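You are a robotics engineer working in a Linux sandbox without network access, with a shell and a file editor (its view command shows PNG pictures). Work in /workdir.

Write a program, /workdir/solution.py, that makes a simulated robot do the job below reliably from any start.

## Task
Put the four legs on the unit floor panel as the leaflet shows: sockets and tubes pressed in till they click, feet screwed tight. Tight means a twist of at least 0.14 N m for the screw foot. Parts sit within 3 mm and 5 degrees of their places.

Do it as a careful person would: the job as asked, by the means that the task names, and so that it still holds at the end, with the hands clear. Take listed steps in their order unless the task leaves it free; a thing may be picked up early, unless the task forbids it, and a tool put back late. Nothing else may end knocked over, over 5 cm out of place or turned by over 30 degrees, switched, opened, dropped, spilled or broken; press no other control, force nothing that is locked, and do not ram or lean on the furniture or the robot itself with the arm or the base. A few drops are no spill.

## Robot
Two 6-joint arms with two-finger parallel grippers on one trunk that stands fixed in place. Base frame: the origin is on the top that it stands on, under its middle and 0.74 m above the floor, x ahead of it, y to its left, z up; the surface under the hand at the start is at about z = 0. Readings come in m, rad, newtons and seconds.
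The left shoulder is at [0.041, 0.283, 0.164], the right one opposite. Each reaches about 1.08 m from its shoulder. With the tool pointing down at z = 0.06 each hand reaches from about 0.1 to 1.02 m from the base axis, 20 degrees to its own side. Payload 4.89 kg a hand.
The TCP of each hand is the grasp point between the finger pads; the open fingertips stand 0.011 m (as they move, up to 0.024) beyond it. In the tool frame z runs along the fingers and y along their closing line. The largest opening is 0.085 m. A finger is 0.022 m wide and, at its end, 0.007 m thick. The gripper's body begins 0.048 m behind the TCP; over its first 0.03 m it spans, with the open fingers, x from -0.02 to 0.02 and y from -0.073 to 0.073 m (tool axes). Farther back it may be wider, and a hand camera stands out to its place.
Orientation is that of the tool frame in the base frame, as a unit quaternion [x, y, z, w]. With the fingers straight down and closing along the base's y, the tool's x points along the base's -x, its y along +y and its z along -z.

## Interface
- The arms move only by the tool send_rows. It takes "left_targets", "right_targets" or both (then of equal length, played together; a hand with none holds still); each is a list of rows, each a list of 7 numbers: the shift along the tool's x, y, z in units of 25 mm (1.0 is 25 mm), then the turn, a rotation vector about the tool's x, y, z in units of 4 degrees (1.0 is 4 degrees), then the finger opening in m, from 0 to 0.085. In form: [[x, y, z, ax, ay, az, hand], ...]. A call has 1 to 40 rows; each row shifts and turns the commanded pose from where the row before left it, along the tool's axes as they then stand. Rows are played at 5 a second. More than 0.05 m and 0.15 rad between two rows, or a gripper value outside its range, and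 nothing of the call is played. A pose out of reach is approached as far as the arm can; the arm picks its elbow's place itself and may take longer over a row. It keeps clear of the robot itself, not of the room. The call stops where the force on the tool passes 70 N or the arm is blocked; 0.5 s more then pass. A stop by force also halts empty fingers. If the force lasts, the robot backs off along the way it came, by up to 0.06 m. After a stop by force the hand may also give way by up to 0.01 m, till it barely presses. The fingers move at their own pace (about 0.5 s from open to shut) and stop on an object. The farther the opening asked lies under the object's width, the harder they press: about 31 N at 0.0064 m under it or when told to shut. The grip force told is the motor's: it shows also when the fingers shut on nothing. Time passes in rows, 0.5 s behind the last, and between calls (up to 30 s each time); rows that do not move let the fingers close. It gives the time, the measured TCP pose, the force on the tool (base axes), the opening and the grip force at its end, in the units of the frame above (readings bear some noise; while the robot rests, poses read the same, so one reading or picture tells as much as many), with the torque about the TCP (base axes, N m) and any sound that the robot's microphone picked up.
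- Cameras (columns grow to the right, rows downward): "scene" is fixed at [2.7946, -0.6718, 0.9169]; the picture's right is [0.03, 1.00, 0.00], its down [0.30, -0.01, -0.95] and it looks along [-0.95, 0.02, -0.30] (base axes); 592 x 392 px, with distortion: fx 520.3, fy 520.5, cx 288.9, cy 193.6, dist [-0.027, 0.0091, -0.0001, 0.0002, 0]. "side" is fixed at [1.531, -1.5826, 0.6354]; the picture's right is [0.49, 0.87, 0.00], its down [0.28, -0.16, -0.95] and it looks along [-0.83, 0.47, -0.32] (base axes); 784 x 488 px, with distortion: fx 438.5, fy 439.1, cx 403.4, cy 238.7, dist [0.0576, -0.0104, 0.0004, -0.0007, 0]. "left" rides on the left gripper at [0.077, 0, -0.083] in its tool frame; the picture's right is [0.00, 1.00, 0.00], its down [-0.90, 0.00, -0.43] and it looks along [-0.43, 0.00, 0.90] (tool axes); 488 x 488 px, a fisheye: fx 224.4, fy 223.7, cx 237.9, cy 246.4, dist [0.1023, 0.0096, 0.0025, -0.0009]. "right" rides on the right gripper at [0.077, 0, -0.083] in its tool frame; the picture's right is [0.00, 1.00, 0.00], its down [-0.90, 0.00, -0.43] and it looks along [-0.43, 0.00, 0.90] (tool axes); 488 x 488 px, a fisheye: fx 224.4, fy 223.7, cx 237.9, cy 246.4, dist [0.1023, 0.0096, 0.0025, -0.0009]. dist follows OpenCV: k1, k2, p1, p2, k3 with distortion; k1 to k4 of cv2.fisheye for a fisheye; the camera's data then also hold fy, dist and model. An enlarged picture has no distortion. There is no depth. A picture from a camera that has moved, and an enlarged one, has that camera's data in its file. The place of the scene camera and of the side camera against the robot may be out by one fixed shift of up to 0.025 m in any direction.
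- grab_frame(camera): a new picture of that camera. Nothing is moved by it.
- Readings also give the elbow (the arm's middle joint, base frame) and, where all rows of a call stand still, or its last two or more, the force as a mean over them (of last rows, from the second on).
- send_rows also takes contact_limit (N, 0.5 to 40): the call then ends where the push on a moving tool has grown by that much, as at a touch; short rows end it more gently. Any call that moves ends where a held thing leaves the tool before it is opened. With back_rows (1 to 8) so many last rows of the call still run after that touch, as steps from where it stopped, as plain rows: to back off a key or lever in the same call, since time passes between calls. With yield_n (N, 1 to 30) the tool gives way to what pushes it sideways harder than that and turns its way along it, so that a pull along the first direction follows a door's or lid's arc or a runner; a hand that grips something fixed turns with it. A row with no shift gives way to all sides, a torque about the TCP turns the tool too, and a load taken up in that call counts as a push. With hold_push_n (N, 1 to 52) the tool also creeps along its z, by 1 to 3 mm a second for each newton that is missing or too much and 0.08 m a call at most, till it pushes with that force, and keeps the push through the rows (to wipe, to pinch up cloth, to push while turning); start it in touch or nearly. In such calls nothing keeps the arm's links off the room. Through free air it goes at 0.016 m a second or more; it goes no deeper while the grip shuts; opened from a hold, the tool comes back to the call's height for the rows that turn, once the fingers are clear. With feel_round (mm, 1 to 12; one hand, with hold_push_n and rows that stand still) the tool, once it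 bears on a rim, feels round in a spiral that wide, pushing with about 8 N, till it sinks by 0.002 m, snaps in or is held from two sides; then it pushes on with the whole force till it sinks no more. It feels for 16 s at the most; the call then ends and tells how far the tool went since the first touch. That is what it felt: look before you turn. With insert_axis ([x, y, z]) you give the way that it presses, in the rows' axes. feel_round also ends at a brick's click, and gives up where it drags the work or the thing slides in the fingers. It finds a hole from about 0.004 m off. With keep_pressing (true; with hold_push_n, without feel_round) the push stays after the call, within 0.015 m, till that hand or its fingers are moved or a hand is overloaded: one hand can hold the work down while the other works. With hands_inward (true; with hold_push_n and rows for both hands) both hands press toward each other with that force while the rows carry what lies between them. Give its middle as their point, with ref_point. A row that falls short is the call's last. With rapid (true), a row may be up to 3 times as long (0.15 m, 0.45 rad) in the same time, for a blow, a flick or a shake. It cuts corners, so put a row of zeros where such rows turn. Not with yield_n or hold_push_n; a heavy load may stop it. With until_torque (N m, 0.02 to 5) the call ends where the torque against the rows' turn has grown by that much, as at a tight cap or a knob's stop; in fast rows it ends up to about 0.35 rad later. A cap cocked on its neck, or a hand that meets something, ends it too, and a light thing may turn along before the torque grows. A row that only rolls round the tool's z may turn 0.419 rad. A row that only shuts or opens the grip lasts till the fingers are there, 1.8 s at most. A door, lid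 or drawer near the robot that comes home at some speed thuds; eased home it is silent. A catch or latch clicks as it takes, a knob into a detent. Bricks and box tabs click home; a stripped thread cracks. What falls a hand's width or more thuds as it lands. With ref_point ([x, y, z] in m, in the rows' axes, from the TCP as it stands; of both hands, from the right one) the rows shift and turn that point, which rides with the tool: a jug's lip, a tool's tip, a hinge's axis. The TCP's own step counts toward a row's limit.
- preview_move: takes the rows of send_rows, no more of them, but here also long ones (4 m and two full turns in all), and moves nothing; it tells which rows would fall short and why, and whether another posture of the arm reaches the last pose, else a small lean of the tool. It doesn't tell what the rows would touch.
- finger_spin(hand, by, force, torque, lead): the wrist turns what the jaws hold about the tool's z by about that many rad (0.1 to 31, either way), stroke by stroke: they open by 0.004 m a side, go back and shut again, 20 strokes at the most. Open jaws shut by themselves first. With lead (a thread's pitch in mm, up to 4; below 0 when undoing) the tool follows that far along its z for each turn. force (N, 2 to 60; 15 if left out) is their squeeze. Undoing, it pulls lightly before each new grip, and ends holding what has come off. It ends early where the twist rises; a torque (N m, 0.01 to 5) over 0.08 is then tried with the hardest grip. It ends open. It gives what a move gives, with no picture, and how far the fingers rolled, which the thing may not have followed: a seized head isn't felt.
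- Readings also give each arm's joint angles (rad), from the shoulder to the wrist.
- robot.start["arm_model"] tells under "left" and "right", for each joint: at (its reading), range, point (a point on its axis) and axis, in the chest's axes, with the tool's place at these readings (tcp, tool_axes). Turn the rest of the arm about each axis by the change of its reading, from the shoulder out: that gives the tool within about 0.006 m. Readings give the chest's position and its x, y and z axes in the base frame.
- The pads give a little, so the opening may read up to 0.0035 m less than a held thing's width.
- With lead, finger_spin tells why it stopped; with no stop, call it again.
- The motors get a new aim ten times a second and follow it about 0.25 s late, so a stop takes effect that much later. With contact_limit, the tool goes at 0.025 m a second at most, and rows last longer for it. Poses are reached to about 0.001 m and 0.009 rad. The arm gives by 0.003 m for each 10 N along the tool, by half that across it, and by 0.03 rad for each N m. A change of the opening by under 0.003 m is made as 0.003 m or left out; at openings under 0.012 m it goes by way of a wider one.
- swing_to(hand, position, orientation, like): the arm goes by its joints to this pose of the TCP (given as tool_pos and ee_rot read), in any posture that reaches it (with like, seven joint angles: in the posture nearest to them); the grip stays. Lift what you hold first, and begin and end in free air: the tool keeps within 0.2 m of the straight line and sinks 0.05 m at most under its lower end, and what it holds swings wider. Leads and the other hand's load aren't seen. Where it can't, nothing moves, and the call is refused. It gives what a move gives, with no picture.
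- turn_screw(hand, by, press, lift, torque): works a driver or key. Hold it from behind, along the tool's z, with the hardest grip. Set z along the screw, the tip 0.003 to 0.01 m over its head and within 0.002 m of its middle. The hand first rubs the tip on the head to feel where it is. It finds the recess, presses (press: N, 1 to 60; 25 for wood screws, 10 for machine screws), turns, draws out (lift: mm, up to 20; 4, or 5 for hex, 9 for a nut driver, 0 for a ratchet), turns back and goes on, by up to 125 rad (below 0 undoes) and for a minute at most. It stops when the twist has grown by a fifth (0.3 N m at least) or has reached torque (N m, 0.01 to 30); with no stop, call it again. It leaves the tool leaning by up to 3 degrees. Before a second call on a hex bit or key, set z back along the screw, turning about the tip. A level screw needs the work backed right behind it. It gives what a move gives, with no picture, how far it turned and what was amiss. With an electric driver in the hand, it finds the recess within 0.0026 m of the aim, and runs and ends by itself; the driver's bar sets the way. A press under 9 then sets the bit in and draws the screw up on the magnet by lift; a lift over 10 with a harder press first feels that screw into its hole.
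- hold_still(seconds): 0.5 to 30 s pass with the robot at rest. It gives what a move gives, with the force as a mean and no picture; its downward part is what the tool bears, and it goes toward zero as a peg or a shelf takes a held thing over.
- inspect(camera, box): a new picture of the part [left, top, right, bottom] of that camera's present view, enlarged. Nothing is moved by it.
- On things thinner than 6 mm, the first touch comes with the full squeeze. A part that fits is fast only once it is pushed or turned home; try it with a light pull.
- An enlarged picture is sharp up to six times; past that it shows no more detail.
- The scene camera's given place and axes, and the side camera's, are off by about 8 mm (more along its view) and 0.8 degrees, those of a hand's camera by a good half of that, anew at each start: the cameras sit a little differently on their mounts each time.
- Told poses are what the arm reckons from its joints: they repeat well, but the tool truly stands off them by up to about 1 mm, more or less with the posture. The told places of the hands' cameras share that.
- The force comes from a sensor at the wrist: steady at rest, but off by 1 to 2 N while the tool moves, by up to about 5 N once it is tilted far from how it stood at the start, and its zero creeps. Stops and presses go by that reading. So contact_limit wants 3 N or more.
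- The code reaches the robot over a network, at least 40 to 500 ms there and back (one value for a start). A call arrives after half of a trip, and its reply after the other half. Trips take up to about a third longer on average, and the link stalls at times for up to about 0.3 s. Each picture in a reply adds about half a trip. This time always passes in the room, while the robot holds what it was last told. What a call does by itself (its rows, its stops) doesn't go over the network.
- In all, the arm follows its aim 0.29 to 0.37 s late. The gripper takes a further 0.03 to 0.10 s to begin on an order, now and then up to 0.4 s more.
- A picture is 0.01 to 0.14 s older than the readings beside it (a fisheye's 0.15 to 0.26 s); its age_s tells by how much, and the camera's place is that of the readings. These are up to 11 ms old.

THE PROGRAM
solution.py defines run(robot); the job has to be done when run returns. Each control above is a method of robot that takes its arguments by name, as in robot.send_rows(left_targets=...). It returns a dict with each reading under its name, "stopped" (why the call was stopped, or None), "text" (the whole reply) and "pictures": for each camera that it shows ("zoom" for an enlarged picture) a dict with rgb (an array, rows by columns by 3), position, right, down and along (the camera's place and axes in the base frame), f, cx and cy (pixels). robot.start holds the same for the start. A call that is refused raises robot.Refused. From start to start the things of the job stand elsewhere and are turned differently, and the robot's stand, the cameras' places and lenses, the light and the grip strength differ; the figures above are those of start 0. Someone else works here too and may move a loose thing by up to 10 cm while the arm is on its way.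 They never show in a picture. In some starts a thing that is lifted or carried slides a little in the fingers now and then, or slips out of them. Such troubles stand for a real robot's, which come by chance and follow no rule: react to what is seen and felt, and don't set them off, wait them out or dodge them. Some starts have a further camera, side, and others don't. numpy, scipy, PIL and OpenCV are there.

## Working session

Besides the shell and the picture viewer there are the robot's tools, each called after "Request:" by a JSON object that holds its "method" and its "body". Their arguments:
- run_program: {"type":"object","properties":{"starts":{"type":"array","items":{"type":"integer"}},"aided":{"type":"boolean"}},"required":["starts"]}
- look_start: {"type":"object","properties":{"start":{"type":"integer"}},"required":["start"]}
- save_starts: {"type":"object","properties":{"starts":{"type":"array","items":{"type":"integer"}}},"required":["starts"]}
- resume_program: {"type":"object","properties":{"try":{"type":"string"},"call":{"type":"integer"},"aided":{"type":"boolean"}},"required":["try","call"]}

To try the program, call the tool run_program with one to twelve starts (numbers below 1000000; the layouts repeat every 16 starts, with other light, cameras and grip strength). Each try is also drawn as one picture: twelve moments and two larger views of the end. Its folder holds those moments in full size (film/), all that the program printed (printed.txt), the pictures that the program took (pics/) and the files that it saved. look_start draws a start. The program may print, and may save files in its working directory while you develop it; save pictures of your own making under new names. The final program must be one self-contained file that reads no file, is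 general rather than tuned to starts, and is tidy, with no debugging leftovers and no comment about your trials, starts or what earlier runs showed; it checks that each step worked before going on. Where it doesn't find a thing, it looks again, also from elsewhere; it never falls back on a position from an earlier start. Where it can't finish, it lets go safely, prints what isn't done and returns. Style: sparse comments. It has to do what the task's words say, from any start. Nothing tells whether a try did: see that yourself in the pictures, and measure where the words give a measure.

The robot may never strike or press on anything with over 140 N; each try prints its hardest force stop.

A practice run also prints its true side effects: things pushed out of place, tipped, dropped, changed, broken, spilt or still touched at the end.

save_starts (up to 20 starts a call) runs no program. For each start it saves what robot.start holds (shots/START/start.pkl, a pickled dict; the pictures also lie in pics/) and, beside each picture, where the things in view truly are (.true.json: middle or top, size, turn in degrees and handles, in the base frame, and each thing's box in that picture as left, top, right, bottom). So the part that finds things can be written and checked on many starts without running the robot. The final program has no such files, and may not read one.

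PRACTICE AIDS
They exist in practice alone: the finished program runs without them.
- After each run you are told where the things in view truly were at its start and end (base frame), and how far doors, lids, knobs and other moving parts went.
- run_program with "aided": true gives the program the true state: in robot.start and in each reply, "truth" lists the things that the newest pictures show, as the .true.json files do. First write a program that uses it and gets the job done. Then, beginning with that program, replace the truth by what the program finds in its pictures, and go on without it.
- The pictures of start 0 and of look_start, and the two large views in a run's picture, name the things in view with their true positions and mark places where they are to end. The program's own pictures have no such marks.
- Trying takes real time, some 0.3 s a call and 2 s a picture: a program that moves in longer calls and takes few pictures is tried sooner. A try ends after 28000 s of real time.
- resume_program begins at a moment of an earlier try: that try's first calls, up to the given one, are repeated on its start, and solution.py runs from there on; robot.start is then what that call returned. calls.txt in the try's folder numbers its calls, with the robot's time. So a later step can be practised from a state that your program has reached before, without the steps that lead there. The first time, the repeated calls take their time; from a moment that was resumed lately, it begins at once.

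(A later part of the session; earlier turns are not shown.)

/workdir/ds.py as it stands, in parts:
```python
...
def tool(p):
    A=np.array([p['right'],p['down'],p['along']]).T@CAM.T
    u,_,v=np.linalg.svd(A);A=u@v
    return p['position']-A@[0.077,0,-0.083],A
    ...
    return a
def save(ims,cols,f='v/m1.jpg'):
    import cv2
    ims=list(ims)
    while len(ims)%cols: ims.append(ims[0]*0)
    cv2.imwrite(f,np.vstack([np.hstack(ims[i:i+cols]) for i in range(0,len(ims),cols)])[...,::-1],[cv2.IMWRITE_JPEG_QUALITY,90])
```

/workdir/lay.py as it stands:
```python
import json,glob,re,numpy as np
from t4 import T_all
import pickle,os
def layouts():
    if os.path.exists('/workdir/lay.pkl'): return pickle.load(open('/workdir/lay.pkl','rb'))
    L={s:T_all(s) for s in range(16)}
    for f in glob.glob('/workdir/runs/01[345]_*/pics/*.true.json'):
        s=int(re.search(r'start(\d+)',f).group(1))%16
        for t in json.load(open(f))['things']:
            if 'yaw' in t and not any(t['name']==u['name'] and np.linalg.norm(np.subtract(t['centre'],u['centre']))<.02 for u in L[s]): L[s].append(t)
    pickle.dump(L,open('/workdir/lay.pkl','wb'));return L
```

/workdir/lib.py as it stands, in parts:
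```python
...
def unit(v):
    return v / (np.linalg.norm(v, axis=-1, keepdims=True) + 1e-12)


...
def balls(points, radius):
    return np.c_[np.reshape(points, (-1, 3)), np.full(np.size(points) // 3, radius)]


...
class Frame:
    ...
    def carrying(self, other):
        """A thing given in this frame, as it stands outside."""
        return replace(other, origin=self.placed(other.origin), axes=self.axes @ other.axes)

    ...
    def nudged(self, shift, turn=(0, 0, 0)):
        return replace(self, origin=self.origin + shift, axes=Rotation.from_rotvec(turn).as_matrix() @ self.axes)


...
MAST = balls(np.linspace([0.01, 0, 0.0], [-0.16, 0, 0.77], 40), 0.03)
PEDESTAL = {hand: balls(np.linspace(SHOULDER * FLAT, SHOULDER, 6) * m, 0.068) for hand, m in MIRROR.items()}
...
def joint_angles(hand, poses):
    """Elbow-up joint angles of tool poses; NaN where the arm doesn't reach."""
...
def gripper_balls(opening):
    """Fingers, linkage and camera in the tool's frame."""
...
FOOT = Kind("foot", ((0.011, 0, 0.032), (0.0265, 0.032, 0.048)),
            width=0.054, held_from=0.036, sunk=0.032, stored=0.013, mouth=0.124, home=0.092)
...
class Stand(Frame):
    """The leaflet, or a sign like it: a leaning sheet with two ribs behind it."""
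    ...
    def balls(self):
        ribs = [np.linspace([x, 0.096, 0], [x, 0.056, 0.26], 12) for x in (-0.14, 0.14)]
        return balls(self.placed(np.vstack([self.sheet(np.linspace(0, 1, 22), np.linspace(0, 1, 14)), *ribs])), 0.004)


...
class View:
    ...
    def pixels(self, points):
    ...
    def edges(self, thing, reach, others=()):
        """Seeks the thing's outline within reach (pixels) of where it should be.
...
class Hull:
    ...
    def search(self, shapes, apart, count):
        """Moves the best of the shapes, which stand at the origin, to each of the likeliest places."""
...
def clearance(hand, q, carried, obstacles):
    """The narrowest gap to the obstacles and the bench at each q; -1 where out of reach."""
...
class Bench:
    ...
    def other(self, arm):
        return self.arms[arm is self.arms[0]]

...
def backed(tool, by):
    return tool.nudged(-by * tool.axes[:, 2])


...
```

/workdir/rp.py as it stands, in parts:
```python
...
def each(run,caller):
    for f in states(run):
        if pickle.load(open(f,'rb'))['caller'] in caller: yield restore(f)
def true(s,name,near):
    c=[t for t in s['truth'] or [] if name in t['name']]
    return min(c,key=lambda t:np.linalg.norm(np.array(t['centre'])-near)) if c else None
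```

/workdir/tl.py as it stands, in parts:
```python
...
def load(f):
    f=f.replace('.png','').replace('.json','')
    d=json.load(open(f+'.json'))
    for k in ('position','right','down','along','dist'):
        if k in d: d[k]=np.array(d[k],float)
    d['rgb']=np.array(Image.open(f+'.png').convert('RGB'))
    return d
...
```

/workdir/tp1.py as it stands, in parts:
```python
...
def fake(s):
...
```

```bash
cd /workdir; cat > tp4.py <<'E'
from tp1 import *
import builtins
print=builtins.print
np.set_printoptions(suppress=True,precision=3,linewidth=200)
upv=unit(Stand.corners[3]-Stand.corners[0]);nrm=np.cross([1,0,0],upv)
for s,du in ((0,-.17),(2,-.08),(14,-.18)):
    J=fake(s);st=J.stands[0]
    print('layout',s)
    for a in J.arms:
      for x in (-.19,-.1,-.05,0,.05,.1,.19):
        row=[]
        for ang in np.radians([-60,-40,-20,0,20,40,60]):
            best=-1
            for flip in (1,-1):
                z=-upv*np.cos(ang)+np.array([1,0,0])*np.sin(ang);y=nrm*flip
                tip=np.array([x,0.056,.265])-upv*0.028
                g=Frame(tip-0.02*z,np.stack([np.cross(y,z),y,z],1))
                room=9
                for t in np.linspace(0,1,4):
                    n=st.nudged(st.axes@[du*t,0.02*t,0]);tool=n.carrying(g)
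                    q=joint_angles(a.hand,[tool.pose]+([backed(tool,.06).pose] if t in(0,1) else []))
                    b=n.balls();b=b[np.linalg.norm(b[:,:3]-tool.origin,axis=1)>.06]
                    room=min(room,clearance(a.hand,q,gripper_balls(.03),np.vstack([MAST,b,PEDESTAL[J.other(a).hand]])).min())
                best=max(best,room)
            row.append(best)
        print('  ',a.hand,x,np.array(row))
E
python3 tp4.py
```

```text
layout 0
   left -0.19 [-1 -1 -1 -1 -1 -1 -1]
   left -0.1 [-1 -1 -1 -1 -1 -1 -1]
   left -0.05 [-0.036 -1.    -1.    -1.    -1.    -1.    -1.   ]
   left 0 [-0.024 -1.    -1.    -1.    -1.    -1.    -1.   ]
   left 0.05 [-0.024 -0.004 -1.    -1.    -1.    -1.    -1.   ]
   left 0.1 [-0.011  0.012 -1.    -1.    -1.    -1.    -1.   ]
   left 0.19 [-0.009  0.038 -0.023 -1.    -1.    -1.    -1.   ]
   right -0.19 [-1.    -1.    -0.05  -0.045 -0.04  -0.042 -0.046]
   right -0.1 [-1.    -1.    -1.    -0.05  -0.042 -0.04  -0.045]
   right -0.05 [-1.    -1.    -1.    -0.046 -0.048 -0.037 -0.044]
   right 0 [-1.    -1.    -1.    -1.    -0.05  -0.043 -0.043]
   right 0.05 [-1.    -1.    -1.    -1.    -0.047 -0.046 -0.042]
   right 0.1 [-1.    -1.    -1.    -1.    -1.    -0.05  -0.044]
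   right 0.19 [-1.    -1.    -1.    -1.    -1.    -1.    -0.042]
layout 2
   left -0.19 [-1 -1 -1 -1 -1 -1 -1]
   left -0.1 [-1 -1 -1 -1 -1 -1 -1]
   left -0.05 [-1 -1 -1 -1 -1 -1 -1]
   left 0 [-0.024 -1.    -1.    -1.    -1.    -1.    -1.   ]
   left 0.05 [-0.024 -0.039 -1.    -1.    -1.    -1.    -1.   ]
   left 0.1 [-0.011 -0.015 -1.    -1.    -1.    -1.    -1.   ]
   left 0.19 [ 0.024  0.027 -1.    -1.    -1.    -1.    -1.   ]
   right -0.19 [-1.    -0.049 -0.058 -0.051 -0.05  -0.051 -0.05 ]
   right -0.1 [-1.    -1.    -0.059 -0.057 -0.051 -0.051 -0.054]
   right -0.05 [-1.    -1.    -0.054 -0.057 -0.049 -0.05  -0.053]
   right 0 [-1.    -1.    -1.    -0.051 -0.051 -0.05  -0.051]
   right 0.05 [-1.    -1.    -1.    -0.053 -0.06  -0.05  -0.051]
   right 0.1 [-1.    -1.    -1.    -1.    -0.051 -0.048 -0.05 ]
   right 0.19 [-1.    -1.    -1.    -1.    -1.    -0.06  -0.049]
layout 14
   left -0.19 [-1 -1 -1 -1 -1 -1 -1]
   left -0.1 [-1 -1 -1 -1 -1 -1 -1]
   left -0.05 [-0.035 -1.    -1.    -1.    -1.    -1.    -1.   ]
   left 0 [-0.011 -0.017 -1.    -1.    -1.    -1.    -1.   ]
   left 0.05 [-0.01  -0.018 -1.    -1.    -1.    -1.    -1.   ]
   left 0.1 [-0.023 -0.002 -1.    -1.    -1.    -1.    -1.   ]
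   left 0.19 [-0.064 -0.056  0.034 -1.    -1.    -1.    -1.   ]
   right -0.19 [-1.    -1.    -1.    -0.052 -0.045 -0.037 -0.039]
   right -0.1 [-1.    -1.    -1.    -0.049 -0.05  -0.039 -0.04 ]
   right -0.05 [-1.    -1.    -1.    -1.    -0.052 -0.041 -0.039]
   right 0 [-1.    -1.    -1.    -1.    -0.05  -0.044 -0.037]
   right 0.05 [-1.    -1.    -1.    -1.    -1.    -0.048 -0.037]
   right 0.1 [-1.    -1.    -1.    -1.    -1.    -0.053 -0.038]
   right 0.19 [-0.064 -1.    -1.    -1.    -1.    -1.    -0.038]
```

```bash
cd /workdir; python3 - <<'E'
import json,glob,re,collections
C=collections.defaultdict(lambda:collections.defaultdict(set))
for f in glob.glob('runs/01[3456]_*/pics/*.true.json')+glob.glob('shots/*/pics/*.true.json'):
    s=int(re.search(r'(?:start|shots/)(\d+)',f).group(1))%16
    for t in json.load(open(f))['things']:
        c=t.get('centre') or t.get('top')
        if c and (c[0]<0.15 or 'spare' in t['name']): C[s][t['name']].add((tuple(round(x,2) for x in c),str(t.get('size'))))
for s in sorted(C): print(s,{k:list(v)[:3] for k,v in C[s].items()})
E
```

```text
11 {'brown spares box left lid wing': [((0.46, 0.41, 0.0), 'None')], 'brown spares box tuck flap': [((0.34, 0.32, 0.0), 'None')]}
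```

```bash
cd /workdir; python3 - <<'E'
import json,glob,re,collections
C=collections.defaultdict(set)
for f in glob.glob('runs/01[3456]_*/pics/*.true.json')+glob.glob('shots/*/pics/*.true.json'):
    s=int(re.search(r'(?:start|shots/)(\d+)',f).group(1))%16
    for t in json.load(open(f))['things']:
        C[t['name']].add(s)
for k,v in C.items(): print(k,sorted(v))
E
ls runs/013_start11/ runs/013_start11/pics | head -40
```

```text
unit floor panel [0, 1, 2, 3, 4, 5, 6, 7, 8, 9, 10, 11, 12, 13, 14, 15]
leg socket [0, 1, 2, 3, 4, 5, 6, 7, 8, 9, 10, 11, 12, 13, 14, 15]
leg tube [0, 1, 2, 3, 4, 5, 6, 7, 8, 9, 10, 11, 12, 13, 14, 15]
screw foot [0, 1, 2, 3, 4, 5, 6, 7, 8, 9, 10, 11, 12, 13, 14, 15]
unit floor leaflet [0, 1, 2, 3, 4, 5, 6, 7, 8, 9, 10, 11, 12, 13, 14, 15]
unit floor parts board [0, 1, 2, 3, 4, 5, 6, 7, 8, 9, 10, 11, 12, 14, 15]
brown spares box left lid wing [11]
brown spares box tuck flap [11]
runs/013_start11/:
calls.txt
film
film.png
pics
printed.txt
solution.py

runs/013_start11/pics:
000_left.json
000_left.png
000_right.json
000_right.png
000_scene.json
000_scene.png
000_side.json
000_side.png
005_left.json
005_left.png
007_left.json
007_left.png
010_left.json
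010_left.png
012_right.json
012_right.png
015_right.json
015_right.png
018_right.json
018_right.png
```

View /workdir/runs/013_start11/film.png

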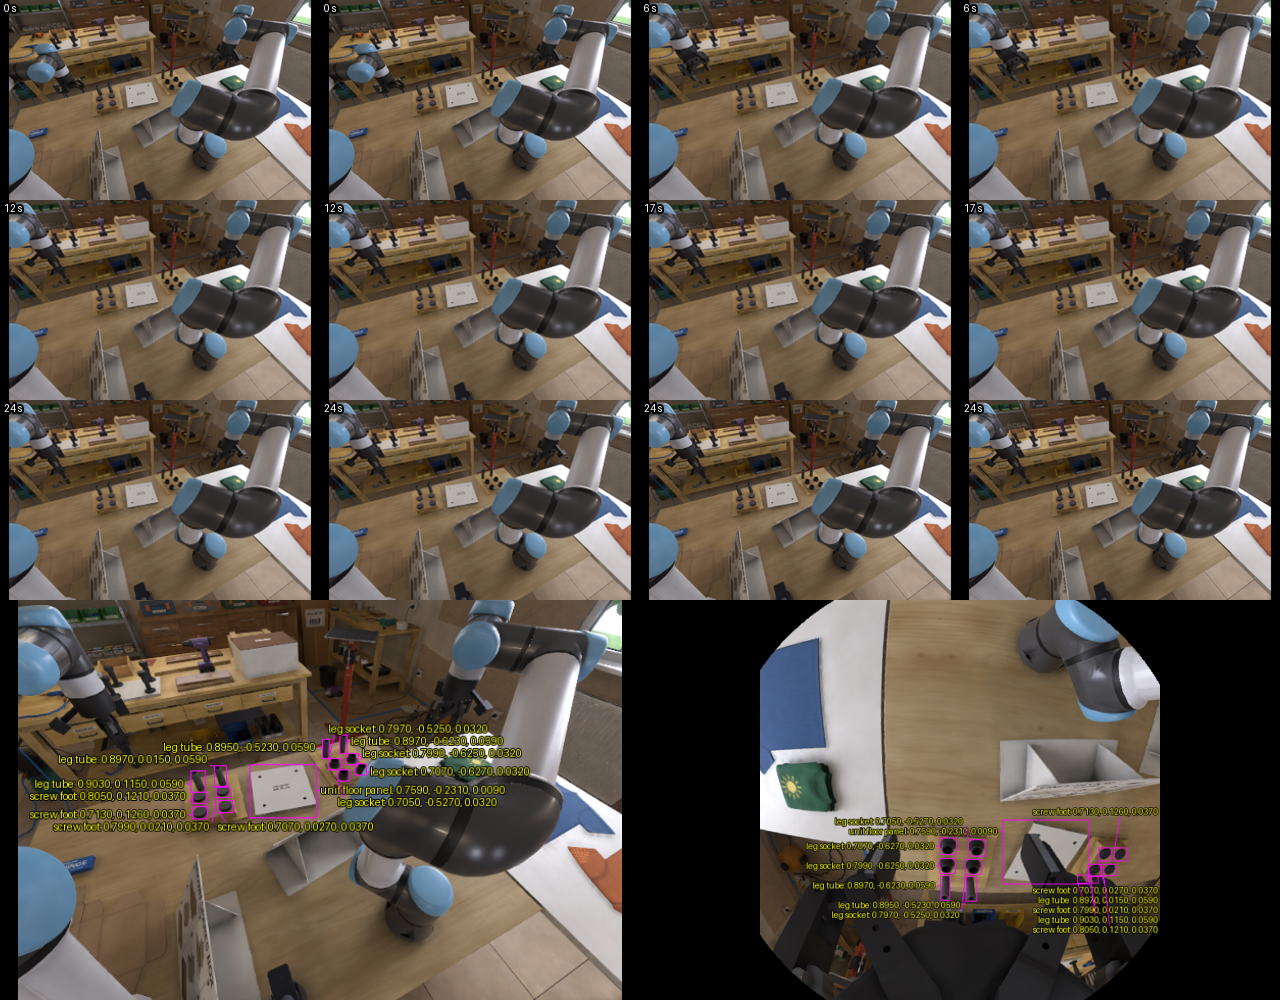

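```bash
cd /workdir; cat ds.py | head -40; cat > tv9.py <<'E'
from rp import *
import cv2
ims=[]
for J,arm,v,s in each('016_start45',['aim','pick']):
    if arm.held and arm.held.kind is FOOT and len(ims)<2: p=arm.tool.carrying(arm.held)
    elif not arm.held and s['n']>232 and s['n']<240:
        p=min(J.loose,key=lambda p:np.linalg.norm(p.middle-arm.tool.origin))
    else: continue
    pts,nrm,off=v.edges(p,4)
    px=v.pixels(pts);c=px.mean(0).astype(int);R=90
    im=np.clip((v.rgb/255)**0.55*255,0,255).astype(np.uint8)[c[1]-R:c[1]+R,c[0]-R:c[0]+R]
    im=cv2.resize(im,None,fx=4,fy=4,interpolation=cv2.INTER_CUBIC)
    for q,o in zip(px,off): cv2.circle(im,tuple(((q-c+R+.5)*4).astype(int)),1,(255,0,0) if np.isnan(o) else (0,255,0),-1)
    ims.append(im)
    t=true(s,'foot',p.middle);print(s['caller'],p.middle*1000,t and t['centre'])
    if len(ims)==2: break
cv2.imwrite('v/m1.jpg',np.hstack(ims)[...,::-1])
E
python3 tv9.py
```

```text
# offline dataset helpers
import glob,re,os,json,numpy as np
from tl import load
from lay import layouts
def src(*names):
    g={}
    exec(compile(''.join(open('/workdir/src/'+n).read() for n in names),'src','exec'),g)
    return g
S=0.437;C=np.sqrt(1-S*S)
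CAM=np.array([[0,1,0],[-C,0,-S],[-S,0,C]]).T
def tool(p):
    A=np.array([p['right'],p['down'],p['along']]).T@CAM.T
    u,_,v=np.linalg.svd(A);A=u@v
    return p['position']-A@[0.077,0,-0.083],A
def pics(run):
    out=[]
    for f in sorted(glob.glob(f'/workdir/runs/{run}/pics/*_left.png')+glob.glob(f'/workdir/runs/{run}/pics/*_right.png')):
        if '/000_' in f: continue
        p=load(f);p['hand']='left' if 'left' in os.path.basename(f) else 'right';p['file']=f
        out.append(p)
    return out
RUNS=['015_start96','015_start98','015_start100','015_start103','015_start105','015_start110','015_start107','015_start111','014_start24','014_start13']
def lay(run): return layouts()[int(re.search(r'start(\d+)',run).group(1))%16]
def views(g,run,mounts):
    P=pics(run);V=[]
    home={}
    for p in P:
        t,A=tool(p);p['q']=g['joint_angles'](p['hand'],g['pose_of'](t,A))[0];p['A']=A;p['t']=t
    G=g['gripper_balls'](0.085)
    for k,p in enumerate(P):
        own=g['balls'](p['t']+G[:,:3]@p['A'].T,0);own[:,3]=G[:,3]+0.003
        palm=g['balls'](p['t']+np.array([[0,y,z] for y in(-.05,-.025,0,.025,.05) for z in(-.07,-.09)])@p['A'].T,0.022)
        B=[own,g['MAST'],*g['PEDESTAL'].values()]
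        if not np.isnan(p['q'][0]): B.append(g['arm_balls'](p['hand'],p['q'],G)[0][:46])
        oq=[o['q'] for o in P[:8] if o['hand']!=p['hand'] and not np.isnan(o['q'][0])]
        if k<8 and oq:
            q=np.mean(oq,0);q[3:5]=1.2,np.pi/2;q[1:3]=-0.2,1.4
            B.append(g['arm_balls']('left' if p['hand']=='right' else 'right',q,G)[0])
        v=g['View'](p,p['A'],mounts[p['hand']],np.vstack(B));v.hand=p['hand'];v.file=p['file'];V.append(v)
    return V
pick [371.37 395.82  37.  ] [0.371, 0.395, 0.037]
aim [645.29 179.93 216.6 ] [0.647, 0.18, 0.217]
```

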